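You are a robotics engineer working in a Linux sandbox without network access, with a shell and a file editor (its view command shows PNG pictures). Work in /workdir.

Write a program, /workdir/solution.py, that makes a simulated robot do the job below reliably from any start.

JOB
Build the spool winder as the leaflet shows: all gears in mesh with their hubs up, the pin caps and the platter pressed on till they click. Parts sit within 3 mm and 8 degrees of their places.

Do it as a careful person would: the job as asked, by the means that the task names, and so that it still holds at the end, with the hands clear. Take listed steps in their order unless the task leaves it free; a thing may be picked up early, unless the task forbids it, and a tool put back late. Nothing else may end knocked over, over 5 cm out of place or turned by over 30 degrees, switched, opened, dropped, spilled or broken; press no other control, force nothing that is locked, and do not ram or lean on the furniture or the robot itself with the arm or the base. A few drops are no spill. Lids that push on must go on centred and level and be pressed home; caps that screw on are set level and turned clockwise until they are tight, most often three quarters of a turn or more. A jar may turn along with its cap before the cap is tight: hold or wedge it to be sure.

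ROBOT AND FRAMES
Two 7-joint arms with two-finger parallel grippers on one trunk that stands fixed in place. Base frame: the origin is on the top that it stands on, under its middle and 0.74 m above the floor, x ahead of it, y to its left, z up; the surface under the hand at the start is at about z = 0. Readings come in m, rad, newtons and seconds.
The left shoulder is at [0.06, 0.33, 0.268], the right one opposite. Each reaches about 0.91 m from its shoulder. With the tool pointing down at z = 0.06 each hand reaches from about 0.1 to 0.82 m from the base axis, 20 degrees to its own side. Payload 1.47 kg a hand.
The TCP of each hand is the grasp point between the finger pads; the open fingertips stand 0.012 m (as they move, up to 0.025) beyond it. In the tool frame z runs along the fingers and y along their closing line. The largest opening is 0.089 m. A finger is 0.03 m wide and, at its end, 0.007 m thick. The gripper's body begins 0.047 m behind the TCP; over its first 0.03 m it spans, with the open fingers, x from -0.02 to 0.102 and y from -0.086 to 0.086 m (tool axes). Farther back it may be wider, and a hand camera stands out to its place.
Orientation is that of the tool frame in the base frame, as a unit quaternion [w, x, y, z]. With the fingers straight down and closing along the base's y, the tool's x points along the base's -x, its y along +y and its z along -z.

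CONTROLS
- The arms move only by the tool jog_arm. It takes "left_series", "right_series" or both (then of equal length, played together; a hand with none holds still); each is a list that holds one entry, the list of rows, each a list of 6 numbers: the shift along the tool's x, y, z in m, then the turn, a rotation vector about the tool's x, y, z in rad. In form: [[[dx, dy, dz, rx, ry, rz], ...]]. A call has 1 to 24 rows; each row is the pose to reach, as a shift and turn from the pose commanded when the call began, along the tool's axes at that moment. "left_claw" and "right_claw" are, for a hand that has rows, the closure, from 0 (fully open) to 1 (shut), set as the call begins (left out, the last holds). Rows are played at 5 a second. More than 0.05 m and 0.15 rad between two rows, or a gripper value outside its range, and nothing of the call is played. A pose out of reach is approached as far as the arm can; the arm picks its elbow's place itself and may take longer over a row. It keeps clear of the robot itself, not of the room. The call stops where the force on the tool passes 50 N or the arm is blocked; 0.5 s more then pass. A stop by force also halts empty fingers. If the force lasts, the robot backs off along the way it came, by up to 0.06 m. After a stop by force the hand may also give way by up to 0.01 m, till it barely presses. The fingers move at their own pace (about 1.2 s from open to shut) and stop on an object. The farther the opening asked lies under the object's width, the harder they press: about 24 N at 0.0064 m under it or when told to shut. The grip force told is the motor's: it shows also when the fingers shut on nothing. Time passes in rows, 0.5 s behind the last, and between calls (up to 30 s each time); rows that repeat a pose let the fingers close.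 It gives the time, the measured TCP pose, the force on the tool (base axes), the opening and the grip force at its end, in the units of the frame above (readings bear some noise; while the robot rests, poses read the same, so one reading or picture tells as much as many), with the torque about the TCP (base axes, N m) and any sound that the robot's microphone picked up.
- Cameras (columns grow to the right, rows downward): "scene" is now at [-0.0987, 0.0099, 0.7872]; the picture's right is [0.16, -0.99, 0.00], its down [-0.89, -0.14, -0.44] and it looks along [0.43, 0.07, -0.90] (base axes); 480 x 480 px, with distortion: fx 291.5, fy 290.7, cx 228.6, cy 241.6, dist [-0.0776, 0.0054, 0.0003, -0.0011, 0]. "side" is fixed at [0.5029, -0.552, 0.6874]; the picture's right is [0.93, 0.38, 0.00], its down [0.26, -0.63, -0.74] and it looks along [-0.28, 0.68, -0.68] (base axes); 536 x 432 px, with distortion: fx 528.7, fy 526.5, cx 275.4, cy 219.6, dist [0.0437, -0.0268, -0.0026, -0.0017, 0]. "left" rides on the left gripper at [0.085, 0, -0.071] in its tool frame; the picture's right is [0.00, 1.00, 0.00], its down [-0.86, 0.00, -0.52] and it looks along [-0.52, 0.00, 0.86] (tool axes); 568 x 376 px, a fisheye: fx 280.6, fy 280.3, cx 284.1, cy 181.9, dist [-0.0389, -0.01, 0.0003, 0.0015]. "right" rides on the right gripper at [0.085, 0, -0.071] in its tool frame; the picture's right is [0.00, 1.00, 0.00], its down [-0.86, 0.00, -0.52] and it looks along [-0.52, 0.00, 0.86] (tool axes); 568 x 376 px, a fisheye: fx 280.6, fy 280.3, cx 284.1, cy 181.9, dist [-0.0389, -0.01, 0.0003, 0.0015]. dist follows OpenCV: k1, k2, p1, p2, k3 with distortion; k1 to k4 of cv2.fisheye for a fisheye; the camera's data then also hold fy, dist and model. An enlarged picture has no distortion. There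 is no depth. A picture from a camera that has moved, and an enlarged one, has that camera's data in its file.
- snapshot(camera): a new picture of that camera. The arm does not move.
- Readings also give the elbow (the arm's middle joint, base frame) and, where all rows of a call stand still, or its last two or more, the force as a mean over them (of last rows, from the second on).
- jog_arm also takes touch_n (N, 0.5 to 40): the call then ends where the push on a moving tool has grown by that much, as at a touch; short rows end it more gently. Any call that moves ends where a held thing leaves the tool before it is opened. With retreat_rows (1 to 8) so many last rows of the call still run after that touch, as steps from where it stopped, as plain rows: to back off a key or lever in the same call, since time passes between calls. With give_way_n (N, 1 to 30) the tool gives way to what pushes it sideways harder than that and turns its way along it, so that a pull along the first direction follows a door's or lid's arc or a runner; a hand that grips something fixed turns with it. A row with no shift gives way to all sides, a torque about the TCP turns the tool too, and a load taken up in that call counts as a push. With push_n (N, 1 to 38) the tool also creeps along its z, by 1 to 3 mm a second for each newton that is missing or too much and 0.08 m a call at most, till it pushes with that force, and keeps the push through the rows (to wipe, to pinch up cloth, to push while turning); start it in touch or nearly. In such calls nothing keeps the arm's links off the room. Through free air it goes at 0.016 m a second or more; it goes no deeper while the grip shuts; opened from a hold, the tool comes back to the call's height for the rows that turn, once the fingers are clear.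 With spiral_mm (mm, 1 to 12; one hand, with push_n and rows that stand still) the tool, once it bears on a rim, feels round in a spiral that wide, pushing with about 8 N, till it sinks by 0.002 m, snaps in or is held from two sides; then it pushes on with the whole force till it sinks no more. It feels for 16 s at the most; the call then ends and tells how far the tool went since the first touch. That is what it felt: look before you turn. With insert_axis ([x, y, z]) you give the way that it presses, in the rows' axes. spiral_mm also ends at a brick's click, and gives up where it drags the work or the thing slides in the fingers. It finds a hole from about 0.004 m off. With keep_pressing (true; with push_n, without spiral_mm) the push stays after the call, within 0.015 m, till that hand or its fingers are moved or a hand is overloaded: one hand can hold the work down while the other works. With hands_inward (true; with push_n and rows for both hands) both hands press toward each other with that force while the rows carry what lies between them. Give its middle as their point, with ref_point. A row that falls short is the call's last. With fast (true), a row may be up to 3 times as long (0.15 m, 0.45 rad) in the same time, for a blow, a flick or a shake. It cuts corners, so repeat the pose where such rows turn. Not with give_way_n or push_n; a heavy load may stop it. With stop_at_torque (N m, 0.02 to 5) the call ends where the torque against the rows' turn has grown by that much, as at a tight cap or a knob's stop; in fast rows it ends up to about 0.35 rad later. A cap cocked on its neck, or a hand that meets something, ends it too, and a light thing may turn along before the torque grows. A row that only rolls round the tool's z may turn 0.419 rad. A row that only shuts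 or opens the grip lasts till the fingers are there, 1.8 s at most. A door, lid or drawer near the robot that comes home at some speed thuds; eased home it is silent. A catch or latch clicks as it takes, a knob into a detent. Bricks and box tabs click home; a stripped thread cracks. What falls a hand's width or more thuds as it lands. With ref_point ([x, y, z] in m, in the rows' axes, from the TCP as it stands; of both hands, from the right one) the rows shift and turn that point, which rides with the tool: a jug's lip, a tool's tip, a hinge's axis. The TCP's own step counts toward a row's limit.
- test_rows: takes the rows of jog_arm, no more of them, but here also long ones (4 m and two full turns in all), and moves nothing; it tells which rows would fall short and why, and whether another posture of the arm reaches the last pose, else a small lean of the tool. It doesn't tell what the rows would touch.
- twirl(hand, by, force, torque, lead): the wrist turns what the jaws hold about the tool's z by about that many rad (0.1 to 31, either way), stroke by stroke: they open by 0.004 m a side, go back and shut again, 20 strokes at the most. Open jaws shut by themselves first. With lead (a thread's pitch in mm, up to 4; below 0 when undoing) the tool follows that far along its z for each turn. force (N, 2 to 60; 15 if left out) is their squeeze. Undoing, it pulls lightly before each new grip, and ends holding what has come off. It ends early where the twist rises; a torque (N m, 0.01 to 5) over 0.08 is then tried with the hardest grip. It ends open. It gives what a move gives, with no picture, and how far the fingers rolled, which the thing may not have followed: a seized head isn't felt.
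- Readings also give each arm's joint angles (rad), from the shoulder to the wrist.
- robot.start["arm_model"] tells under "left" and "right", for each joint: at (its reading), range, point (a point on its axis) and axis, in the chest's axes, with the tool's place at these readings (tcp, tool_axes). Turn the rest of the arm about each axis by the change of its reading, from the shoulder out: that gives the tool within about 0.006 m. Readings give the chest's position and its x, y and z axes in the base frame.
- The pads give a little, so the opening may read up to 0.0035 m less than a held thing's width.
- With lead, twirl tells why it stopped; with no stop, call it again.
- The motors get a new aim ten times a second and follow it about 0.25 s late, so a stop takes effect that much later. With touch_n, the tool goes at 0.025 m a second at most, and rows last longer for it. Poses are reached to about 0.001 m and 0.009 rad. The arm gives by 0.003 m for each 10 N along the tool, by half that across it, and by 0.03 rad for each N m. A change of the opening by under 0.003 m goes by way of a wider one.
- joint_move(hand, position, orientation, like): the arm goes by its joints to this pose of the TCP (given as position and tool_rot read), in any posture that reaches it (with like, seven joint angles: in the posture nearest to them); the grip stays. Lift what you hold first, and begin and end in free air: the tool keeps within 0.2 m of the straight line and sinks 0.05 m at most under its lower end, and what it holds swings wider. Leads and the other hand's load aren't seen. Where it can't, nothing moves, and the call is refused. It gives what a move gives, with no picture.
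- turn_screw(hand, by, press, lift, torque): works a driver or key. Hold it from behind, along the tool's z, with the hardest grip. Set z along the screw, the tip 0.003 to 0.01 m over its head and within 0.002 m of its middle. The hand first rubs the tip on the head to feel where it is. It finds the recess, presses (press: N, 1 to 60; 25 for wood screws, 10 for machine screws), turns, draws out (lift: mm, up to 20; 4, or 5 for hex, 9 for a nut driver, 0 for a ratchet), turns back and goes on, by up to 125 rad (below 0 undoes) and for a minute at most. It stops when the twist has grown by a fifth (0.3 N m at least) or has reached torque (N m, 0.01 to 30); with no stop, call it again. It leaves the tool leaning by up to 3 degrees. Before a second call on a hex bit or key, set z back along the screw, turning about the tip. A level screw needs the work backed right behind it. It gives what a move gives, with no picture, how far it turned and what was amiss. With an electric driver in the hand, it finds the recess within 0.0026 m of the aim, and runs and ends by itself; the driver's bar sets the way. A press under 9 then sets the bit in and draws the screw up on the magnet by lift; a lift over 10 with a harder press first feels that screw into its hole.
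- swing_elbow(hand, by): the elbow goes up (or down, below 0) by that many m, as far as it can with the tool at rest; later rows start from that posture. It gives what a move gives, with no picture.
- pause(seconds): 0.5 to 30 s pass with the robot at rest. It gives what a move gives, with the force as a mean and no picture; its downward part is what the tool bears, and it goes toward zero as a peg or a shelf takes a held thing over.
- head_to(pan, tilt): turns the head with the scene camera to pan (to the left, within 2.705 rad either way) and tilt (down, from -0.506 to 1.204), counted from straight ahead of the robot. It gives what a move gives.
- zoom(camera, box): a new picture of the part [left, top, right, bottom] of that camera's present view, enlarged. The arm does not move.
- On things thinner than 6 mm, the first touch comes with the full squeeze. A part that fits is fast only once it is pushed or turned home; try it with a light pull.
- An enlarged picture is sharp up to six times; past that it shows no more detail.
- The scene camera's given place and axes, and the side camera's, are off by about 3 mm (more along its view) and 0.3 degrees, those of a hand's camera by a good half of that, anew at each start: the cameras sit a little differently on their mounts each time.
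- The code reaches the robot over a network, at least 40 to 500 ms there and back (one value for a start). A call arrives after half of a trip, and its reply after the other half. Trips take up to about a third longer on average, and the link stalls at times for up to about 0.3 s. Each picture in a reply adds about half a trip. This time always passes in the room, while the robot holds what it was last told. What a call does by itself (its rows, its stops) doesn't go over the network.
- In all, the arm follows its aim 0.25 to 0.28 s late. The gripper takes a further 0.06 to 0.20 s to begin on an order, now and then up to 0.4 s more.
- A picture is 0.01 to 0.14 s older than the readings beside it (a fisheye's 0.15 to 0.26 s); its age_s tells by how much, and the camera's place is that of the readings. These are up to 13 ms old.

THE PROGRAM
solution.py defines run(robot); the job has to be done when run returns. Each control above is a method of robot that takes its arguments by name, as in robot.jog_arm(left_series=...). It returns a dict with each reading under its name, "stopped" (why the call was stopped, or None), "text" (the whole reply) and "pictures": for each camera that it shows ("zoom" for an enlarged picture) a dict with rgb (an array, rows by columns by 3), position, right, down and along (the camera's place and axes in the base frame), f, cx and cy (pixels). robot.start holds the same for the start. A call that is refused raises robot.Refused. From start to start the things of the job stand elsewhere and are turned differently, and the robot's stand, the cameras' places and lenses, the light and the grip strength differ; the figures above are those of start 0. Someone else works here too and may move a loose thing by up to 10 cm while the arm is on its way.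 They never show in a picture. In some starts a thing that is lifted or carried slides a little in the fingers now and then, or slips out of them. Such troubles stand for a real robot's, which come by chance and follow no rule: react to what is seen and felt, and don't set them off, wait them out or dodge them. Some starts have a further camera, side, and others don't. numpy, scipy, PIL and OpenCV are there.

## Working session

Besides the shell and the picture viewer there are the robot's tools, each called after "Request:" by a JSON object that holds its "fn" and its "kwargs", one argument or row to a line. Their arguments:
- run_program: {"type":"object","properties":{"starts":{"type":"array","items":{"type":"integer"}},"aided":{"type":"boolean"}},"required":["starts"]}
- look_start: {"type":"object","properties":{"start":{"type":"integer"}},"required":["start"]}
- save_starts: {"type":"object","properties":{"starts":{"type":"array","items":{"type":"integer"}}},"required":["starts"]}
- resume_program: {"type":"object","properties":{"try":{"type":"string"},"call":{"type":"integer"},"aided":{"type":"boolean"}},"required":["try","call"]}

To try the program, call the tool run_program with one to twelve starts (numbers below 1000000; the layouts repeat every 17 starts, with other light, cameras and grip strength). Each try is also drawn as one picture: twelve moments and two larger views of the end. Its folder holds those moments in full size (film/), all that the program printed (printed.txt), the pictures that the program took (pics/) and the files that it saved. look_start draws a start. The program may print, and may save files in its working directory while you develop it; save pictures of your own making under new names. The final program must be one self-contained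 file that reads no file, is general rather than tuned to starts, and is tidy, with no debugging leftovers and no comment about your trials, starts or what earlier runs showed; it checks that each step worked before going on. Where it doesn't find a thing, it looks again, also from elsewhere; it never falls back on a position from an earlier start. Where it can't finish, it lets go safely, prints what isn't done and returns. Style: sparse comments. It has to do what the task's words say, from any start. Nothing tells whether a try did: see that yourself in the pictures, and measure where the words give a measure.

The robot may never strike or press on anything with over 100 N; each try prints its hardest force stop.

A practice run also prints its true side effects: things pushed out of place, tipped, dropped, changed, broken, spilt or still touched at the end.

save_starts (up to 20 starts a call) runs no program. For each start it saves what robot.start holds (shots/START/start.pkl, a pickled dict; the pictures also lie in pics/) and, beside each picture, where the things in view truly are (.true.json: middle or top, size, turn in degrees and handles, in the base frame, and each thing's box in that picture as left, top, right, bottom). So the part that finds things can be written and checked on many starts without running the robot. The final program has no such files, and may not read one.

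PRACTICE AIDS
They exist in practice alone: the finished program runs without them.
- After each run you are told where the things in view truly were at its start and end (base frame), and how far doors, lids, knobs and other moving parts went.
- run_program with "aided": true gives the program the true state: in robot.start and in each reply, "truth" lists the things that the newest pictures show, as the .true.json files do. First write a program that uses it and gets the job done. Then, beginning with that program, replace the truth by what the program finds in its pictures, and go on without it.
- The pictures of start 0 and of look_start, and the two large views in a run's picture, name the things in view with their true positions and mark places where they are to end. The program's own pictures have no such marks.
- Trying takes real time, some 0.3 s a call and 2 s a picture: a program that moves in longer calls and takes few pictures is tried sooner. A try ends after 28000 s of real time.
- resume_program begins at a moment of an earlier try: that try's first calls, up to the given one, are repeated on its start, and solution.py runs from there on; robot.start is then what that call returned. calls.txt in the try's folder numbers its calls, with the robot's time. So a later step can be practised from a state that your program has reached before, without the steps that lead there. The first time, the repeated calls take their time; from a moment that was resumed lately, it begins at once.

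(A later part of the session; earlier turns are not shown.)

```bash
cd /workdir && cat src/30_kin.py src/40_arm.py src/45_find.py
```

```text
# ---------------------------------------------------------------- the arms' build

SHOULDERS = {"left": np.array([0.06, 0.33, 0.268]), "right": np.array([0.06, -0.33, 0.268])}
AHEAD = np.array([0.35, 0.2, 0])
UPPER_ARM, FOREARM, HAND = np.array([[0.0525, 0, 0.293], [-0.0775, 0, 0.3425], [-0.076, 0, 0.2468]])
LOWEST = np.array([-3.054, -2.025, -3.054, -0.052, -3.054, -1.658, -3.054])
HIGHEST = np.array([3.054, 2.059, 3.054, 3.159, 3.054, 3.107, 3.054])
CAMERA = shift([0.085, 0, -0.071]) @ turn(-Y * 0.5436) @ turn(Z * np.pi / 2)
PARKED = np.array([0, -0.7, 0, 1.7, 0, 1.6, 0])
ASIDE = np.array([-0.9, -0.2, 0, 1.2, 0, 1.0, 0])
WIDEST = 0.089
REARMOST = -0.12  # joint_move does not take an elbow behind this
LINK_BALLS = [MM * np.array([(0, -70, 0, 62)]),
              MM * np.array([(0, -55, 70, 62), (0, 0, 110, 62), (10, 0, 200, 62), (52, 0, 293, 66)]),
              MM * np.array([(0, 72, 0, 68), (-55, 58, 45, 60), (-77, 0, 100, 58), (-77, 0, 180, 52),
                             (-77, 0, 260, 58), (-77, 0, 342, 68)]),
              MM * np.array([(-76, 0, -10, 57), (-76, 0, 60, 52)])]


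def fingertip(opening):
    """How far the fingertips stand beyond the TCP."""
    return np.interp(opening, [0, 0.02, 0.05, 0.07, WIDEST], [0.0245, 0.024, 0.0215, 0.0175, 0.012])


def within_limits(q):
    return ((q > LOWEST + 0.06) & (q < HIGHEST - 0.06)).all(1)


def postures(shoulder, pose):
    """Joint angles that reach a tool pose, a row for each way to swing the wrist round."""
    swing, branch = np.array(list(product(np.radians(np.arange(-140, 141, 20)), (1, -1)))).T
    q7 = wrap(bearing(origin(pose) - shoulder) - bearing(pose[:3, 1]) - np.pi / 2 + swing)
    wrist = Rotation.from_matrix(pose[:3, :3]) * Rotation.from_rotvec(np.outer(np.pi - q7, Z))
    span = origin(pose) - wrist.apply(HAND) - shoulder
    cos4 = (norm(span) ** 2 - norm(UPPER_ARM) ** 2 - norm(FOREARM) ** 2) / (2 * norm(UPPER_ARM) * norm(FOREARM))
    q4 = np.arccos(np.clip(cos4, -1, 1)) + np.arctan2(*UPPER_ARM[::2]) - np.arctan2(*FOREARM[::2])
    in_forearm = Rotation.from_rotvec(np.outer(-q4, Y)).apply(UPPER_ARM) + FOREARM
    in_wrist = wrist.inv().apply(span)
    cos6 = in_forearm[:, 2] / norm(in_wrist[:, ::2])
    q6 = wrap(np.arctan2(-in_wrist[:, 0], in_wrist[:, 2]) + branch * np.arccos(np.clip(cos6, -1, 1)))
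    q5 = wrap(bearing(in_forearm) - bearing(Rotation.from_rotvec(np.outer(q6, Y)).apply(in_wrist)))
    upper = (wrist * Rotation.from_euler("YZY", -np.c_[q6, q5, q4])).as_matrix()
    lean = np.where(upper[:, 2, :1] > 0, -1, 1)
    q2 = lean[:, 0] * np.arccos(np.clip(upper[:, 2, 2], -1, 1))
    q = np.c_[bearing(lean * upper[:, :, 2]), q2, -bearing(-lean * upper[:, 2]), q4, q5, q6, q7]
    return q[(abs(cos4) < 1) & (abs(cos6) < 1) & within_limits(q) & (shoulder[0] + upper[:, 0] @ UPPER_ARM > REARMOST)]


def hand_balls(opening):
    """Balls (x, y, z, radius) that cover the hand, in the tool's frame."""
    y, tip = opening / 2 / MM, fingertip(opening) / MM
    half = [(x, y + 4, tip - z, 4.5) for x in (-11, 0, 11) for z in (4, 14, 25, 36)]
    half += [(0, y + 7.5, tip - z, 8) for z in (15, 27, 39)]
    half += [(0, y + 22, tip - 55, 16), (0, 43 + 0.62 * y, -58, 16), (0, 22, -84, 36), (0, 18, -130, 42),
             (89, 10, -83, 24), (50, 10, -115, 22), (-32, 10, -101, 28)]
    return np.vstack([half, np.multiply(half, [1, -1, 1, 1])]) * MM


def links(shoulder, q):
    """Poses (posture, 4, 4) of the turret, the upper arm, the forearm, the wrist and the tool."""
    turret = Rotation.from_euler("Z", q[:, :1])
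    upper = turret * Rotation.from_euler("YZ", q[:, 1:3])
    fore = upper * Rotation.from_euler("Y", q[:, 3:4])
    wrist = fore * Rotation.from_euler("ZY", q[:, 4:6])
    tool = wrist * Rotation.from_euler("Z", q[:, 6:] - np.pi)
    poses = np.tile(shift(shoulder), (5, len(q), 1, 1))
    poses[..., :3, :3] = [frame.as_matrix() for frame in (turret, upper, fore, wrist, tool)]
    poses[2:, :, :3, 3] += np.cumsum([upper.apply(UPPER_ARM), fore.apply(FOREARM), wrist.apply(HAND)], 0)
    return poses


def tool_pose(shoulder, joints):
    return links(shoulder, joints[None])[-1, 0]


def jogged(shoulder, q, points):
    """The postures in which straight moves of the TCP to some points end, and whether each can be relied on."""
    start = q
    for steps_left in (5, 4, 3, 2, 1, 1):
        frames = links(shoulder, q)[..., :3, :]
        axes, tcp = frames[[0, 0, 1, 2, 2, 3, 4], ..., [2, 1, 2, 1, 2, 1, 2]], frames[-1, ..., 3]
        jacobian = np.dstack([np.cross(axes, tcp - frames[[0, 0, 0, 2, 3, 3, 4], ..., 3]), axes]).transpose(1, 2, 0)
        q = q + np.einsum("nij,nj->ni", np.linalg.pinv(jacobian)[..., :3], points - tcp) / steps_left
    return q, within_limits(q) & (norm(points - tcp) < 5 * MM) & (abs(q - start) < [0.4, 1, 0.4, 1, 1, 1, 1]).all(1)


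def arm_balls(shoulder, q, hand):
    """Centres (posture, ball, xyz) and radii of balls that cover an arm, from the shoulder out."""
    balls = [*LINK_BALLS, hand]
    centres = [link[:, None, :3, 3] + b[:, :3] @ link[:, :3, :3].swapaxes(1, 2) for link, b in zip(links(shoulder, q), balls)]
    return np.concatenate(centres, 1), np.vstack(balls)[:, 3]


def strain(q):
    """How awkward postures are: near a joint's limit, stretched out, or with wrist or elbow swung aside."""
    limits = np.exp(-np.minimum(q - LOWEST, HIGHEST - q) / 0.15).sum(-1)
    aside = np.sin(q[:, 4]) ** 2 + abs(q[:, 4]) + (np.sin(q[:, 1]) * q[:, 2]) ** 2
    return 3 * limits + 4 * np.exp(-(q[:, 3] - 0.4) / 0.2) + aside


def legs(start, end):
    """Stops on a joint path; the forearm rolls in short moves, since the wrist may pass its dead point."""
    return np.linspace(start, end, 2 + int(abs(end - start)[4] / 0.4))


def is_direct(shoulder, stops):
    """Whether joint_move goes straight from stop to stop, without a detour or a posture of its own."""
    for start, end in zip(stops, stops[1:]):
        elbow, _, tool = links(shoulder, np.linspace(start, end, 12))[2:, :, :3, 3]
        stray = cdist(tool, np.linspace(tool[0], tool[-1], 20)).min(1).max()
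        if stray > 0.16 or tool[:, 2].min() < tool[[0, -1], 2].min() - 0.03 or elbow[-1, 0] < REARMOST:
            return False
    return True


# ---------------------------------------------------------------- obstacles, as distances from points


def outside(excess):
    return norm(np.maximum(excess, 0)) + np.minimum(excess.max(-1), 0)


def post(foot, radius, height):
    return lambda p: outside(np.stack([norm(p[..., :2] - foot[:2]) - radius, p[..., 2] - foot[2] - height], -1))


def box(pose, low, high):
    def distance(p):
        local = apply(inverse(pose), p)
        return outside(np.maximum(low - local, local - high))
    return distance


def enclosure(low, high):
    return lambda p: np.minimum(p - low, high - p).min(-1)


def cluster(centres, radii):
    return lambda p: (cdist(p.reshape(-1, 3), centres) - radii).min(1).reshape(p.shape[:-1])


def column(shoulder):
    return post(shoulder * (1, 1, 0), 0.07, 0.34)


def resting_arm(shoulder, joints):
    centres, radii = arm_balls(shoulder, joints[None], np.array([(0.02, 0, -0.07, 0.11)]))
    return [column(shoulder), cluster(centres[0], radii)]


def own_gaps(shoulder, centres, radii):
    """Distances of an arm's balls from its own column and upper arm."""
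    inner = len(LINK_BALLS[0]) + len(LINK_BALLS[1]) - 1
    apart = (norm(centres[:, :, None] - centres[:, None, :inner]) - radii[:inner]).min(-1)
    distances = np.minimum(column(shoulder)(centres), apart + 0.01)
    distances[:, :inner + 5] = 1
    return distances


MAST = [post(np.zeros(3), 0.05, 0.08), box(np.eye(4), (-0.1, -0.025, 0.085), (0.076, 0.025, 0.105)),
        box(np.eye(4), (-0.2, -0.025, 0.1), (0.02, 0.025, 0.7)), box(np.eye(4), (-0.25, -0.08, 0.7), (0, 0.08, 1))]
TABLE = box(np.eye(4), (-1, -2, -1), (2, 2, 0))


# ---------------------------------------------------------------- cameras and arms


class Link:
    """The robot's controls; clicked tells whether the last part heard has snapped on."""

    def __init__(self, robot):
        self.robot, self.start, self.clicked = robot, robot.start, False

    def call(self, control, **arguments):
        try:
            reply = getattr(self.robot, control)(**arguments)
        except self.robot.Refused as refusal:
            raise Refusal(f"{control} was refused: {refusal}") from None
        for sound in re.findall("snap|pop", str(reply.get("heard"))):
            self.clicked = sound == "snap"
        return reply


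class Camera:
    def __init__(self, link, name):
        self.link, self.name, self.lens = link, name, link.start["pictures"][name]
        self.pose = camera_pose(self.lens)

    def frame(self, point, radius):
        """The box of the camera's picture that holds a ball, or None if its middle is out of view."""
        local = apply(inverse(self.pose), point)
        angle = np.arctan2(norm(local[:2]), local[2])
        spread = angle if self.lens.get("model") == "fisheye" else np.tan(angle)
        spread *= 1 + self.lens.get("dist", [0])[0] * spread**2
        middle = self.lens["f"] * spread * heading(bearing(local))[:2] + (self.lens["cx"], self.lens["cy"])
        half = self.lens["f"] * radius / (norm(local) if self.lens.get("model") == "fisheye" else local[2])
        size = np.shape(self.lens["rgb"])[1::-1]
        if angle > 1.1 or (middle < 0).any() or (middle > size).any():
            return None
        return [int(v) for v in (*np.maximum(middle - half, 0), *np.minimum(middle + half, size))]

    def look(self, point, radius, screens=()):
        frame = self.frame(point, radius)
        if frame is None:
            raise Refusal(f"the {self.name} camera does not see the place")
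        picture = self.link.call("zoom", camera=self.name, box=frame)["pictures"]["zoom"]
        pose = camera_pose(picture)
        pose[:3, 3] = origin(self.pose)
        return View(picture, pose, screens)


class Arm:
    """One arm. It holds the part load at the pose grasp in the tool's frame, with the opening grip (0 once lost)."""

    def __init__(self, link, side):
        self.link, self.side, self.camera = link, side, Camera(link, side)
        self.shoulder = SHOULDERS[side]
        self.senses = np.array([-1, 1, -1, 1, -1, 1, -1]) if side == "left" else np.ones(7)
        self.rest = ASIDE if side == "left" else PARKED
        self.load = self.grasp = self.grip = None
        self.height_errors = []
        self.read(link.start)
        self.aim = self.pose

    def read(self, reply):
        self.pose = shift(reply[f"{self.side}_position"])
        self.pose[:3, :3] = Rotation.from_quat(np.roll(reply[f"{self.side}_tool_rot"], -1)).as_matrix()
        self.joints = self.senses * reply[f"{self.side}_joint angles"]
        self.opening = reply[f"{self.side}_gripper_width"]
        self.stopped = reply["stopped"]
        self.place_camera()
        if self.load and self.opening < self.grip - 4 * MM:
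            self.grip, self.aim = 0, self.pose
            raise Trouble(f"the {self.load.shape.name} slipped out of the fingers")

    def place_camera(self):
        self.camera.pose = shift(-Z * np.median(self.height_errors or 0)) @ self.pose @ CAMERA

    def swing(self, joints):
        goal = tool_pose(self.shoulder, joints)
        quaternion = np.roll(Rotation.from_matrix(goal[:3, :3]).as_quat(), 1)
        self.read(self.link.call("joint_move", hand=self.side, position=origin(goal).tolist(),
                                 orientation=quaternion.tolist(), like=(self.senses * joints).tolist()))
        self.aim = goal if self.is_at(goal) else self.pose
        self.expect(goal)
        if norm(np.diff(links(self.shoulder, np.array([joints, self.joints]))[..., 3], axis=1)).max() > 0.04:
            raise Refusal(f"the {self.side} arm took another posture")

    def jog(self, goal=None, step=0.03, rest=0, opening=None, **options):
        """Goes straight to a pose, then stands still for some rows."""
        goal = self.aim if goal is None else goal
        way = inverse(self.aim) @ goal
        row = np.r_[origin(way), rotvec_of(way)]
        count = int(np.clip(np.ceil(max(norm(row[:3]) / step, norm(row[3:]) / 0.1)), 1, 24 - rest))
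        options[f"{self.side}_series"] = [[(row * min(1, (k + 1) / count)).tolist() for k in range(count + rest)]]
        if opening is not None:
            options[f"{self.side}_claw"] = float(np.clip(1 - opening / WIDEST, 0, 1))
        self.read(self.link.call("jog_arm", **options))
        self.aim = goal if self.is_at(goal) and not self.stopped and "push_n" not in options else self.pose

    def move(self, goal, **options):
        self.jog(goal, **options)
        if not self.stopped and not self.is_at(goal):
            self.jog(goal, **options)
        self.expect(goal)

    def is_at(self, goal):
        miss = inverse(goal) @ self.pose
        return norm(origin(miss)) < 4 * MM and norm(rotvec_of(miss)) < 0.04

    def expect(self, goal):
        if not self.is_at(goal):
            raise Bump(f"the {self.side} arm met something") if self.stopped else Refusal("a pose is out of reach")

    def fingers(self):
        """Shape and pose of the fingers, for what they hide."""
        half = self.opening / 2 / MM
        pads = Block([(half + x, y, z) for x, z in ((0.5, -1), (10, -1), (24, 60), (0.5, 60)) for y in (-15, 15)], 2)
        pose = self.pose @ shift(Z * fingertip(self.opening)) @ turn(X * np.pi) @ turn(Z * np.pi / 2)
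        return Shape("fingers", [pads], [(half + 30, 60)], (0, 0, 0)), pose


# ---------------------------------------------------------------- finding things

PAINT = {SUN: (41, 65, 0.6, 1), PLANET: (5, 28, 0.65, 1), RING: (208, 235, 0.55, 1), PLATTER: (105, 160, 0.4, 1),
         BUSH: (15, 120, 0.3, 1), CAP: (0, 360, 0, 0.3)}  # ranges of hue and saturation


def top_view(view, middle, radius, cell):
    """The points of a level square, with x along the rows, and the colours that the picture has there."""
    steps = np.arange(-radius, radius, cell)
    points = middle + steps[:, None, None] * X + steps[:, None] * Y
    return points, cv2.blur(sample(view.rgb, view.project(points)), (3, 3))


def warmth(rgb):
    return np.log((rgb[..., 0] + 1.0) / (rgb[..., 2] + 1.0))


def painted(shape, rgb):
    """Masks of where a top view may show a shape; grey has two, for a cold and for a warm light."""
    hue, saturation, value = cv2.split(cv2.cvtColor(rgb.astype(np.float32), cv2.COLOR_RGB2HSV))
    if shape is BASE:
        built = painted(RING, rgb)[0] | painted(PLATTER, rgb)[0]
        return [built | (abs(warmth(rgb) - cast) < 0.17) & (saturation < 0.3) & (value > 20) for cast in (-0.07, 0.13)]
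    low, high, pale, deep = PAINT[shape]
    mask = (low <= hue) & (hue <= high) & (pale <= saturation) & (saturation <= deep) & (value > 10)
    if shape in (BUSH, CAP):
        blue, usual = rgb[..., 2] + 5.0, cv2.medianBlur(rgb[..., 2], 45) + 5.0
        broad = cv2.morphologyEx(blue, cv2.MORPH_OPEN, cv2.getStructuringElement(cv2.MORPH_ELLIPSE, (29, 29)))
        mask &= blue < 0.7 * usual if shape is BUSH else blue > 1.2 * np.maximum(usual, broad)
    return [mask]


def spots(view, shape, middle, radius):
    """Places on a level where there is a new patch of a shape's colour and size, the likeliest first."""
    cell = MM if shape.is_small else 3 * MM
    lift, size = (Z * DECK, 1.15 * DECK_HALF) if shape is BASE else (shape.middle, shape.reach)
    points, rgb = top_view(view, middle + lift, radius, cell)
    new = np.ones(points.shape[:2], np.float32)
    for other, pose in view.screens:
        if other is shape or shape is BUSH and (other.is_small or other.name == "fingers"):
            new[covered(view, other, pose, points)] = 0
    new = cv2.erode(new, np.ones((5, 5)))
    steps = np.arange(-int(1.4 * size / cell), int(1.4 * size / cell) + 1) * cell / size
    inner, outer = (np.hypot(steps[:, None], steps) < r for r in (1, 1.4))
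    kernel = (2.0 * inner - outer) / inner.sum()
    score = np.max([cv2.filter2D(mask * new, -1, kernel) for mask in painted(shape, rgb)], 0)
    while score.max() > (0.3 if shape in (BASE, CAP) else 0.12):
        point = points.reshape(-1, 3)[score.argmax()]
        score[norm(points - point) < 1.5 * size] = 0
        if view.shows(view.project(point), 0.7 * size / view.pixel_size(point)):
            yield point - lift


def covered(view, shape, pose, points):
    """Which points of a top view show a thing that is at this pose."""
    eye = origin(view.pose)
    return shape.hides(pose, (2 * points - eye).reshape(-1, 3), eye).reshape(points.shape[:2])


def has_paint(view, shape, pose):
    points, rgb = top_view(view, apply(pose, shape.middle), 2.2 * shape.reach, MM)
    inside = covered(view, shape, pose, points)
    return painted(shape, rgb)[0][inside].sum() > 0.3 * inside.sum()


def patches(mask, points, least):
    """The points of each connected patch of a mask that has some cells at least, the largest first."""
    count, labels = cv2.connectedComponents(cv2.morphologyEx(mask.astype(np.uint8), cv2.MORPH_OPEN, np.ones((3, 3))))
    found = [points[labels == k] for k in range(1, count)]
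    return sorted((patch for patch in found if len(patch) >= least), key=len, reverse=True)


class Room:
    """What bounds the work: the walls, the leaflets behind the mat, other work on its right and what is unseen."""

    def __init__(self, view):
        points, rgb = top_view(view, AHEAD, 0.62, 2.5 * MM)
        x, y, seen = points[..., 0], points[..., 1], view.shows(view.project(points))
        blue, brown = np.percentile(warmth(rgb)[(x > 0) & (x < 0.5) & (abs(y - 0.1) < 0.3)], (20, 85))
        tone = (warmth(rgb) - blue) / (brown - blue + 1e-9)
        rows = np.flatnonzero(((tone < 0.2) & seen & (x > 0))[:, abs(y[0] - 0.1) < 0.3].mean(1) > 0.4)
        across = np.median(tone[rows[len(rows) // 3:]], 0) if len(rows) else np.zeros(len(y))
        wood = y[0, across > 0.72]
        if not (wood < AHEAD[1]).any() or not (wood > AHEAD[1]).any():
            raise Trouble("the mat was not found")
        self.near, self.far = x[rows[[0, -1]], 0]
        self.right, self.left = wood[wood < AHEAD[1]].max(), wood[wood > AHEAD[1]].min()
        fall = (across[:-6] - across[6:]) * (y[0, :-6] > self.left)
        self.wall = y[0, 3 + np.argmax(fall > 0.6 * fall.max())] - 5 * MM
        self.obstacles = [enclosure((-0.45, -0.8, -1), (self.far + 0.19, self.wall, 2)),
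                          box(np.eye(4), (self.far, -2, 0), (2, self.right - 0.15, 0.33)),
                          box(np.eye(4), (self.near, -2, 0), (2, self.right - 0.2, 0.1))]

        clutter = (tone < 0.72) & (y < self.wall - 0.02) & seen
        self.obstacles += map(leaflet, patches(clutter & (abs(x - self.far - 0.07) < 0.063), points, 600))
        beside = (y < self.right - 0.06) & (x > self.near + 0.01) & (x < self.far - 0.01) & seen
        if beside.any():
            odd = norm(np.log((rgb + 5.0) / (np.median(rgb[beside], 0) + 5))) > 0.6
            self.obstacles += [cluster(patch[::7] + Z * 0.025, 0.015) for patch in patches(beside & odd, points, 12)]

    def is_free(self, point):
        """Whether a part of this kit may lie there."""
        fixed = [*self.obstacles, MAST[0], *map(column, SHOULDERS.values())]
        return point[1] > self.right - 0.12 and all(obstacle(point + Z * 0.015) > 5 * MM for obstacle in fixed)


def leaflet(patch):
    """The obstacle that a sheet makes which stands on the near edge of a patch and leans away."""
    foot = patch[patch[:, 0] < patch[:, 0].min() + 0.045]
    return box(shift(X * foot[:, 0].min()) @ turn(Y * 0.55), (0, foot[:, 1].min(), 0), (0.3, foot[:, 1].max(), 0.33))
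```

```bash
cd /workdir && cat src/50_bench.py src/60_survey.py dev/drop.py dev/log.py
```

```text
# ---------------------------------------------------------------- what stands where, and ways round it

HOVER = 0.17

Stance = namedtuple("Stance", "cost arm goal joints opening")


def above(goal):
    return goal @ shift(-Z * max(HOVER - goal[2, 3], 0.03))


def cheapest(stances):
    return min(stances, key=lambda stance: stance.cost)


def nearest(poses, pose):
    return min(poses, key=lambda other: norm(origin(other) - origin(pose)) + 0.05 * abs(other - pose)[:3, :3].sum())


class Part:
    def __init__(self, shape, pose):
        self.shape, self.pose = shape, pose

    def middle(self):
        return apply(self.pose, self.shape.middle)

    def stands(self):
        return tilt_of(self.pose) < 0.1 and self.pose[2, 3] < 5 * MM

    def is_overturned(self):
        return self.shape.is_small and tilt_of(self.pose) > 1.1

    def width(self):
        return 2 * self.shape.radius if self.is_overturned() else self.shape.grip_width

    def obstacles(self):
        if self.shape is BASE:
            deck = box(self.pose, (-DECK_HALF, -DECK_HALF, 0), (DECK_HALF, DECK_HALF, DECK))
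            knob = box(self.pose, (0, 0.028, 0), (DECK_HALF + 12 * MM, 0.052, 0.045))
            return [deck, knob] + [post(pin, 4 * MM, PIN_TOP) for pin in apply(self.pose, PINS)]
        if tilt_of(self.pose) > 0.2:
            return [cluster([self.middle()], self.shape.reach)]
        return [post(origin(self.pose), radius, height) for radius, height in self.shape.bulk]

    def distance(self, points):
        return np.min([obstacle(points) for obstacle in self.obstacles()], 0)


class Bench:
    """The arms and the things on the table. The poses of fitted parts are kept in the base's frame."""

    def __init__(self, link):
        self.link, self.arms = link, [Arm(link, side) for side in SHOULDERS]
        self.base, self.loose, self.fitted = None, [], []
        self.random, self.whim = np.random.default_rng(0), 0.0
        self.latest, self.snags = None, []
        # Until the room is seen, the arms stay high and within their own width.
        self.bounds = [enclosure((-0.45, -0.8, -1), (2, 0.49, 2)), box(np.eye(4), (0.45, -2, 0), (2, 2, 0.28))]

    def things(self):
        built = [Part(part.shape, self.base.pose @ part.pose) for part in self.fitted]
        return self.loose + built + ([self.base] if self.base else [])

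    def other(self, arm):
        return self.arms[arm is self.arms[0]]

    def gaps(self, arm, q, hand, ignore=None):
        """The room (obstacle, posture) left round an arm, in units of a comfortable distance."""
        obstacles = [TABLE, *MAST, *self.bounds, *resting_arm(self.other(arm).shoulder, self.other(arm).rest)]
        obstacles += [thing.distance for thing in self.things() if thing is not ignore]
        centres, radii = arm_balls(arm.shoulder, q, hand)
        distances = np.array([own_gaps(arm.shoulder, centres, radii)] + [obstacle(centres) for obstacle in obstacles])
        return ((distances - radii) / (3 * MM + radii / 4)).min(-1)

    def stance(self, arm, goals, opening, ignore=None):
        """The easiest of some tool poses to come down to, with the joint angles from which to do so."""
        options = [(goal, q) for goal in goals for q in postures(arm.shoulder, above(goal))]
        if not options:
            return Stance(np.inf, arm, None, None, opening)
        goals, high = map(np.array, zip(*options))
        low, sound = jogged(arm.shoulder, high, goals[:, :3, 3])
        cost = np.full(len(goals), np.inf)
        cost[sound] = strain(low[sound]) + strain(high[sound])
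        cost += 0.1 * norm(high - arm.joints) + self.whim * self.random.random(len(goals))
        cost += 4 * np.arccos(np.minimum(-goals[:, 2, 2], 1))
        for snag in self.snags:
            cost += 15 * (snag.arm is arm) * np.exp(-norm((high - snag.joints) * [2, 2, 2, 2, 2, 2, 0.3]) ** 2)
        for q in (low, high):
            left = np.isfinite(cost)
            if left.any():
                gaps = self.gaps(arm, q[left], hand_balls(opening), ignore)
                cost[left] += np.where(gaps > 0, 6 * np.exp(-abs(gaps)), np.inf).sum(0)
        return Stance(cost.min(), arm, goals[cost.argmin()], high[cost.argmin()], opening)

    def easiest(self, goals, opening, ignore=None):
        return cheapest(self.stance(arm, goals, opening, ignore) for arm in self.arms)

    def route(self, arm, goal, direct):
        """Postures that lead clear of everything to a goal; ways grow at random from both ends till they meet."""
        hand = hand_balls(arm.opening)
        if arm.load:
            rim = heading(np.arange(12) * np.pi / 6) * max(arm.load.shape.radius - 0.01, 0) + Z * 0.01
            hand = np.vstack([hand, np.c_[apply(arm.grasp, rim), np.full(12, 0.012)]])
        needed = np.minimum(self.gaps(arm, np.array([arm.joints, goal]), hand).min(1) - 0.1, 1)

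        def clear(a, b):
            path = np.linspace(a, b, 3 + int(abs(a - b).max() / 0.06))
            return is_direct(arm.shoulder, legs(a, b)) and (self.gaps(arm, path, hand).min(1) > needed).all()

        if direct and clear(arm.joints, goal):
            return [goal]
        outward, inward = [[arm.joints]], [[goal]]
        for attempt in range(600):
            ways, others = (outward, inward) if attempt % 2 else (inward, outward)
            blend = self.random.dirichlet([1, 1, 1]) @ [arm.joints, goal, PARKED]
            via = np.clip(blend + self.random.normal(0, min(attempt / 150, 0.8), 7), LOWEST + 0.2, HIGHEST - 0.2)
            way, other = (min(side, key=lambda way: norm(way[-1] - via) + len(way) / 2) for side in (ways, others))
            via = way[-1] + (via - way[-1]) * self.random.choice([1, 0.3])
            if clear(way[-1], via):
                ways.append([*way, via])
                if clear(other[-1], via):
                    return [*way, via, *other[::-1]][::1 if ways is outward else -1][1:]
        raise Refusal(f"no way was found for the {arm.side} arm")

    def travel(self, arm, goal):
        refused = []
        while len(refused) < 5 and sum(np.allclose(joints, goal) for joints in refused) < 2:
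            route = self.route(arm, goal, direct=not refused)
            try:
                for stop in route:
                    for joints in legs(arm.joints, stop)[1:]:
                        before = arm.joints
                        arm.swing(joints)
                return
            except Refusal:
                refused.append(joints)
            except Bump:
                arm.swing(before)
                raise
        raise Refusal(f"the {arm.side} arm declines the way")

    def park(self, arm, joints):
        if abs(arm.joints - joints).max() > 0.3:
            self.travel(arm, joints)

    def approach(self, stance):
        if not np.isfinite(stance.cost):
            raise Blocked("no hand can get at the place")
        other = self.other(stance.arm)
        self.park(other, other.rest)
        self.latest = stance
        self.travel(stance.arm, stance.joints)


# ---------------------------------------------------------------- looking

KIT = [BASE, PLATTER, RING, SUN, *[PLANET] * 3, *[CAP] * 3, *[BUSH] * 3]
SURE = {BASE: 0.4, PLATTER: 0.3, RING: 0.28, SUN: 0.2, PLANET: 0.2, CAP: 0.36, BUSH: 0.3}  # quality of a true fit
TILE = 0.18
TILES = [AHEAD + (x, y, 0) for y in (-0.13, 0.13, -0.39, 0.39) for x in (0.09, -0.19)]


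class Scene(Bench):
    """Keeps what is known of the bench in step with the pictures."""

    def __init__(self, link):
        super().__init__(link)
        self.cameras = [Camera(link, name) for name in ("scene", "side") if name in link.start["pictures"]]
        self.cameras[1:1] = [arm.camera for arm in self.arms]
        self.room, self.base_known = None, False
        self.fall, self.doubts = None, []  # where a part last fell, and where parts were sought in vain

    def look(self, camera, point, radius):
        screens = [(thing.shape, thing.pose) for thing in (self.things() if self.base_known else self.loose)]
        for arm in self.arms:
            screens += [arm.fingers()] + ([(arm.load.shape, arm.pose @ arm.grasp)] if arm.load else [])
        return camera.look(point, radius, screens)

    def missing(self):
        known = [part.shape for part in self.loose + self.fitted + [arm.load for arm in self.arms if arm.load]]
        known += [BASE] * self.base_known
        return [shape for shape in SURE if known.count(shape) < KIT.count(shape)]

    def stand_back(self):
        for arm in sorted(self.arms, key=lambda arm: arm.pose[2, 3]):
            self.park(arm, PARKED)

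    def see_room(self):
        self.stand_back()
        self.room = Room(self.cameras[0].look(AHEAD, 0.6))
        self.bounds = self.room.obstacles

    def survey(self):
        """Looks for what is missing: from afar, then with the arms drawn back, then from close by.

        A part that fell is only looked for from close by, where it shows which way up it lies.
        """
        fall, self.fall = None if self.fall is None else origin(self.fall) * (1, 1, 0), None
        if fall is None:
            self.scan_table()
        if fall is None and self.missing():
            self.stand_back()
            for arm, opening in zip(self.arms, (WIDEST, 0)):
                if not arm.load:
                    arm.jog(opening=opening)
            self.scan_table()
        places = [origin(self.base.pose), *TILES] if self.base else TILES
        for middle in places if fall is None else sorted([fall, *places], key=lambda place: norm(place - fall)):
            if self.missing():
                with suppress(Refusal):
                    self.hunt(middle)

    def hunt(self, middle):
        """Brings a hand's camera over a part of the table and takes in what is missing, however it lies."""
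        goals = [downward(middle + Z * 0.25 + heading(yaw) * 0.06, yaw) for yaw in np.arange(8) * np.pi / 4]
        stance = cheapest(self.stance(arm, goals, arm.opening) for arm in self.arms)
        self.approach(stance)
        camera = stance.arm.camera
        if not self.base_known:
            self.scan(camera, middle, TILE, [BASE])
        view = self.look(camera, middle, TILE)
        for shape in self.missing() if self.base_known else ():
            for point in islice(filter(self.room.is_free, spots(view, shape, middle, TILE)), 5):
                if shape in self.missing():
                    self.inspect(camera, shape, point + shape.middle)

    def inspect(self, camera, shape, middle):
        """Takes in a part that shows at a point of the table: it may rest there, lean on something or lie on the base."""
        view = self.look(camera, middle, min(3.3 * shape.reach, 0.12))
        raised = view.on_level(view.project(middle), DECK + 0.01 + shape.height / 2)
        pose, quality = locate_fallen(view, shape, middle, propped=False)
        if quality < SURE[shape] + 0.15:
            other = locate_fallen(view, shape, raised if self.base.distance(raised) < 0.045 else middle, propped=True)
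            pose, quality = best_fit([(pose, quality), (other[0], other[1] - 0.07)])
        if quality < SURE[shape] + 0.04 or not has_paint(view, shape, pose):
            return
        if shape is BUSH and pose[2, 2] < 0:
            pose = pose @ turn_about(shape.middle, X * np.pi)
        if tilt_of(pose) < 0.08:
            pose = upright(origin(pose), yaw_of(pose))
        for level in (0, DECK):
            if abs(shape.lowest(pose) - level + 3 * MM) < 8 * MM:
                pose = onto(level, shape, pose, origin(view.pose))
        part = Part(shape, pose)
        twins = [thing for thing in self.things() if thing.shape is shape]
        if shape.lowest(pose) > -MM and all(norm(twin.middle() - part.middle()) > 0.9 * shape.reach for twin in twins):
            self.loose.append(part)

    def scan_table(self):
        for camera, middle in product(self.cameras, [None, *TILES]):
            with suppress(Trouble):
                if middle is None and not self.base_known:
                    self.scan(camera, AHEAD, 0.45, [BASE])
                elif middle is not None and self.missing():
                    self.scan(camera, middle, TILE)

    def scan(self, camera, middle, radius, shapes=SURE):
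        """Takes in the missing things that a camera shows on a part of the table."""
        view = self.look(camera, middle, radius)
        for shape in shapes:
            for point in spots(view, shape, middle, radius) if shape in self.missing() else ():
                if shape in self.missing() and self.has_room(shape, point):
                    with suppress(Trouble):
                        self.identify(camera, view, shape, point)

    def has_room(self, shape, point):
        others = self.things() if self.base_known else self.loose
        gaps = [thing.distance(point + Z * 5 * MM) for thing in others if thing.shape.radius >= shape.radius]
        return self.room.is_free(point) and min(gaps, default=1) > shape.radius / 2

    def identify(self, camera, view, shape, point):
        """Checks by its outline, and then in a closer picture, that a patch of colour is the thing sought."""
        pose, quality = locate(view, shape, upright(point), 10 * MM + shape.radius / (3 if shape is RING else 7), min(shape.pitch / 2, np.pi / 4))
        if quality < 0.6 * SURE[shape]:
            return
        view = self.look(camera, apply(pose, shape.middle), max(1.3 * shape.reach, 0.1 * norm(origin(view.pose) - point)))
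        if shape is BASE:
            turned = [pose @ turn(Z * k * np.pi / 2) for k in range(4)]
            pose, quality = best_fit(locate(view, self.assembly(), start, 2 * MM, 0.03) for start in turned)
        else:
            pose, quality = locate(view, shape, pose, 2 * MM)
        if quality < SURE[shape] or view.exposure(shape, pose) < 0.5 or not self.has_room(shape, origin(pose)):
            return
        pose[2, 3] = point[2]
        if shape is BASE:
            self.base, self.base_known = Part(shape, pose), True
        else:
            self.loose.append(Part(shape, pose))

    def assembly(self):
        return Assembly(BASE, [(part.shape, part.pose) for part in self.fitted if part.shape in (CAP, RING, PLATTER)])

    def see_part(self, arm, part, span):
        shape = part.shape
        view = self.look(arm.camera, part.middle(), shape.reach + span + 8 * MM)
        spread = leeway(shape, height=0.3 * MM) if part.stands() else freedom(shape.lowest(part.pose) > 3 * MM) / 2
        pose, quality = track(view, shape, part.pose, span, shape.pitch / 2, spread)
        if quality < 0.8 * SURE[shape]:
            self.loose.remove(part)
            if not part.stands() or any(norm(doubt - part.middle()) < 0.02 for doubt in self.doubts):
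                self.fall = part.pose
            self.doubts.append(part.middle())
            raise Trouble(f"the {shape.name} is no longer where it was")
        if part.stands():
            pose[2, 3] = part.pose[2, 3]
        part.pose = pose

    def see_base(self, arm, span):
        """Measures the base from close by; its known height also tells how high the camera sits."""
        view = self.look(arm.camera, apply(self.base.pose, Z * DECK), 0.1 + span)
        pose, quality = locate(view, self.assembly(), self.base.pose, span, 0.04, 2 * MM)
        if quality < 0.8 * SURE[BASE]:
            self.base_known = False
            raise Trouble("the base is no longer where it was")
        arm.height_errors.append(np.median(arm.height_errors or 0) + pose[2, 3])
        arm.place_camera()
        view.pose[2, 3], pose[2, 3] = arm.camera.pose[2, 3], 0
        self.base.pose = refine(view, self.assembly(), pose, leeway(BASE))[0]
        for part in self.fitted:
            if part.shape in (SUN, PLANET):
                pose, quality = locate(view, part.shape, self.base.pose @ part.pose, MM)
                if quality > SURE[part.shape]:
                    part.pose = inverse(self.base.pose) @ pose
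        return view

    def see_load(self, arm, slide=3 * MM):
        """Measures the load in the fingers; its height is in doubt only if it has shifted in the picture."""
        shape, before = arm.load.shape, arm.pose @ arm.grasp
        view = self.look(arm.camera, apply(before, shape.middle), shape.reach + 12 * MM)
        pose, quality = track(view, shape, before, 7 * MM, shape.pitch / 4, leeway(shape, tilt=0.02))
        if slide and (norm(origin(pose - before)) > 0.7 * MM or quality < SURE[shape]):
            pose, quality = refine(view, shape, pose, leeway(shape, slide, slide, 0.1))
        if quality < 0.45 * SURE[shape]:
            raise Trouble(f"the {shape.name} does not sit in the fingers as it did")
        arm.grasp = inverse(arm.pose) @ pose



# ======== dev: injected drops, a forced drag and an off-centre platter
PLAN = {}
def plan(b):
    if not PLAN:
        rng = np.random.default_rng(int(abs(b.base.pose[0, 3]) * 1e7)); PLAN["rng"] = rng
        for k in rng.choice(6, 3, replace=False): PLAN[STEPS[k].shape] = (rng.choice(["base", "base", "table"]), rng.integers(len(STEPS[k].seats)) + 1)
        PLAN["drag"] = STEPS[rng.integers(5)] if rng.random() < .5 else None
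        PLAN["off"] = heading(rng.uniform(0, 6.28)) * .0025
    return PLAN
def inject(b, arm, where):
    step = b.next_step()
    if arm.load and arm.load.shape is step.shape and plan(b).get(step.shape) == (where, len(b.free_seats(step))):
        del PLAN[step.shape]; load, arm.load = arm.load, None
        arm.move(shift([*PLAN["rng"].uniform(-.012, .012, 2), 0]) @ arm.aim)
        arm.jog(arm.aim @ turn(Y * PLAN["rng"].uniform(-.08, .08)))
        arm.jog(opening=arm.grip + .02, rest=3); arm.jog(opening=0)
        arm.load, arm.grip, arm.stopped = load, 0, "x"
        raise Trouble("INJECTED over " + where)
hook(Builder, "line_up", lambda s, arm, *a: inject(s, arm, "base"))
hook(Builder, "mount", lambda s, arm, *a: inject(s, arm, "table"))
def pre(s, step):
    if s.base_known and not s.missing() and not s.holder() and plan(s)["drag"] is step:
        PLAN["drag"] = None; print("INJECTED drag", ps(s.way_for_base())); s.drag_base()
hook(Builder, "advance", pre)
_insert = insert
def insert(arm, place):
    ok = _insert(arm, place)
    if ok and arm.load.shape is PLATTER and arm.link.clicked: arm.jog(shift(PLAN["off"]) @ arm.aim, step=.0005)
    return ok

# ======== dev logging
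import pickle, re, time, traceback
np.set_printoptions(precision=2, suppress=True, linewidth=200)
LOGF = None; VIEWS = []; NOW = [0]; CALLS = [0]
def note(*a):
    global LOGF
    if LOGF is None: LOGF = open("log.txt", "w")
    print("%4d %5.0f" % (CALLS[0], NOW[0]), *a, file=LOGF, flush=True)
def ps(p): return "(%.1f %.1f %.1f y%.1f t%.1f)" % (*(origin(p) * 1e3), np.degrees(yaw_of(p)), np.degrees(tilt_of(p)))
class Spy:
    def __init__(s, robot): s._r = robot; s.start = robot.start; s.Refused = robot.Refused; s.truth = robot.start.get("truth"); SPY.append(s)
    def __getattr__(s, name):
        def call(**kw):
            CALLS[0] += 1
            try: r = getattr(s._r, name)(**kw)
            except s._r.Refused as e: note(name, "REFUSED", e, np.array(kw.get("like", 0))); raise
            if "truth" in r: s.truth = r["truth"]
            NOW[0] = r.get("time_s", NOW[0])
            side = kw.get("hand") or ("left" if "left_series" in kw else "right")
            if side + "_position" in r:
                rows = kw.get(side + "_series", [[[]]])[0]
                extra = {k: v for k, v in r.items() if "joints allow" not in k and not k.startswith(("left_", "right_", "chest", "head")) and k not in ("text", "truth", "pictures", "stopped", "time_s")}
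                extra.update({k: v for k, v in r.items() if k.startswith(side) and "joints allow" not in k and "mean" not in k and k.split("_", 1)[-1] not in ("position", "tool_rot", "contact_force", "ft_torque", "gripper_width", "finger_force", "joint angles", "elbow")})
                note("  ", name[:5], side[0], len(rows), np.array(rows[-1][:3]) * 1e3, {k: round(v, 2) for k, v in kw.items() if isinstance(v, (int, float))} or "", "->", np.array(r[side + "_position"]) * 1e3, "F", r[side + "_contact_force"], "w", r[side + "_gripper_width"], r[side + "_finger_force"], "q", np.array(r[side + "_joint angles"]).round(2), "TOUCH" if "changed by as much" in (r["stopped"] or "") else r["stopped"] or "", {k: v for k, v in extra.items() if not k.startswith("stopped")} or "")
                s.last = r
            return r
        return call
_refine = refine
def refine(view, shape, pose, spread):
    out, q = _refine(view, shape, pose, spread)
    if not hasattr(view, "marks"): return out, q
    view.marks.append((shape.name, out, q, view.outline(shape, out)[1].astype(np.float32), view.pose.copy()))
    if view.call and len(view.marks) < 12 and not QUIET[0]: note("   fit", shape.name, ps(out), "q%.2f" % q)
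    return out, q
QUIET = [False]
def dump():
    pickle.dump([dict(call=v.call, png=v.png, pose=v.pose, f=v.focal, cx=v.centre[0], cy=v.centre[1], marks=v.marks, screens=v.screens, truth=v.truth) for v in VIEWS], open("views.pkl", "wb"))
SPY = []
_run = globals().get("run")
def run(robot):
    if robot.start.get("time_s", 1) > 0:
        st = dict(robot.pause(seconds=.5)); st["pictures"] = {}; T = {}
        for c in ("scene", "left", "right"):
            r = robot.snapshot(camera=c); st["pictures"].update(r["pictures"]); T.update({(t["name"], *np.round(t["centre"], 2)): t for t in r.get("truth", [])})
        st["truth"] = list(T.values()); robot.start.clear(); robot.start.update(st); CALLS[0] = 4
    try: (globals().get("main") or _run)(Spy(robot))
    except Exception: traceback.print_exc(); note(traceback.format_exc())
    finally: dump(); print("calls", CALLS[0], "time", NOW[0], "cpu %.0f" % time.process_time(), "MB", __import__("resource").getrusage(0).ru_maxrss // 1024)

NAMES = {"winder base": BASE, "sun gear": SUN, "bronze bush": BUSH, "planet gear": PLANET, "pin cap": CAP, "ring gear": RING, "spool platter": PLATTER}
_print = print
def print(*a, **k):
    if "file" not in k: note("!!", *a); a = ("[%d]" % CALLS[0], *a)
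    _print(*a, **k)
def true(robot, shape, point):
    T = [t for t in robot.truth or [] if NAMES.get(t["name"]) is shape]
    if not T: return ""
    t = min(T, key=lambda t: norm(point - t["centre"])); return "TRUE %s y%s t%s z%s" % (np.array(t["centre"]) * 1e3, t["yaw"], t["tilt"], t["foot_top_z"][0])
def hook(cls, name, before=None, after=None):
    f = getattr(cls, name) if cls else globals()[name]
    def g(*a, **k):
        if before: before(*a)
        r = f(*a, **k)
        if after: after(r, *a)
        return r
    setattr(cls, name, g) if cls else globals().__setitem__(name, g)
class Kept: pass
def keep(v, *a):
    k = Kept(); k.marks = v.marks = []; k.call = v.call = CALLS[0]; k.pose, k.focal, k.centre = v.pose, v.focal, v.centre
    k.screens = [(s.name, s.radius, p) for s, p in v.screens]; k.png = cv2.imencode(".jpg", v.rgb[..., ::-1], [1, 93])[1]; k.truth = SPY[0].truth; VIEWS.append(k)
def quiet(x): QUIET[0] = x
hook(Camera, "look", None, keep)
hook(Builder, "approach", lambda s, st: note("== approach", st.arm.side, "load" if st.arm.load else "", "%.1f" % st.cost, st.goal is not None and ps(st.goal), st.joints))
hook(Builder, "fetch", lambda s, step: note("=====", step.shape.name))
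hook(Builder, "see_room", None, lambda r, s: note("== room", np.array([s.room.near, s.room.far, s.room.right, s.room.left, s.room.wall]) * 1e3))
hook(Builder, "survey", lambda s: (quiet(True), note("== survey for", [m.name for m in s.missing()])), lambda r, s: (quiet(False), note("== found", [(p.shape.name[:5], *(origin(p.pose) * 1e3).round().astype(int).tolist()) for p in s.loose], s.base and ps(s.base.pose), "missing", [m.name for m in s.missing()])))
hook(Builder, "see_load", None, lambda r, s, arm: note("   grasp ", ps(arm.grasp), apply(arm.pose @ arm.grasp, arm.load.shape.middle) * 1e3, true(SPY[0], arm.load.shape, origin(arm.pose))))
hook(None, "lower", None, lambda r, arm, goal: note("   short %.1f" % (r * 1e3), (origin(arm.pose) - origin(goal))[:2] * 1e3))
_fallen = locate_fallen
def locate_fallen(view, shape, middle, propped):
    pose, q = _fallen(view, shape, middle, propped)
    view.marks.append((shape.name, pose, q, view.outline(shape, pose)[1].astype(np.float32), view.pose.copy()))
    note("   fallen", shape.name, apply(pose, shape.middle) * 1e3, "t%.0f q%.2f %s" % (np.degrees(tilt_of(pose)), q, "P" * propped), has_paint(view, shape, pose), true(SPY[0], shape, middle))
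    return pose, q
_build = Builder.build
def build(s):
    try: _build(s)
    except Exception: traceback.print_exc(); raise
Builder.build = build
```

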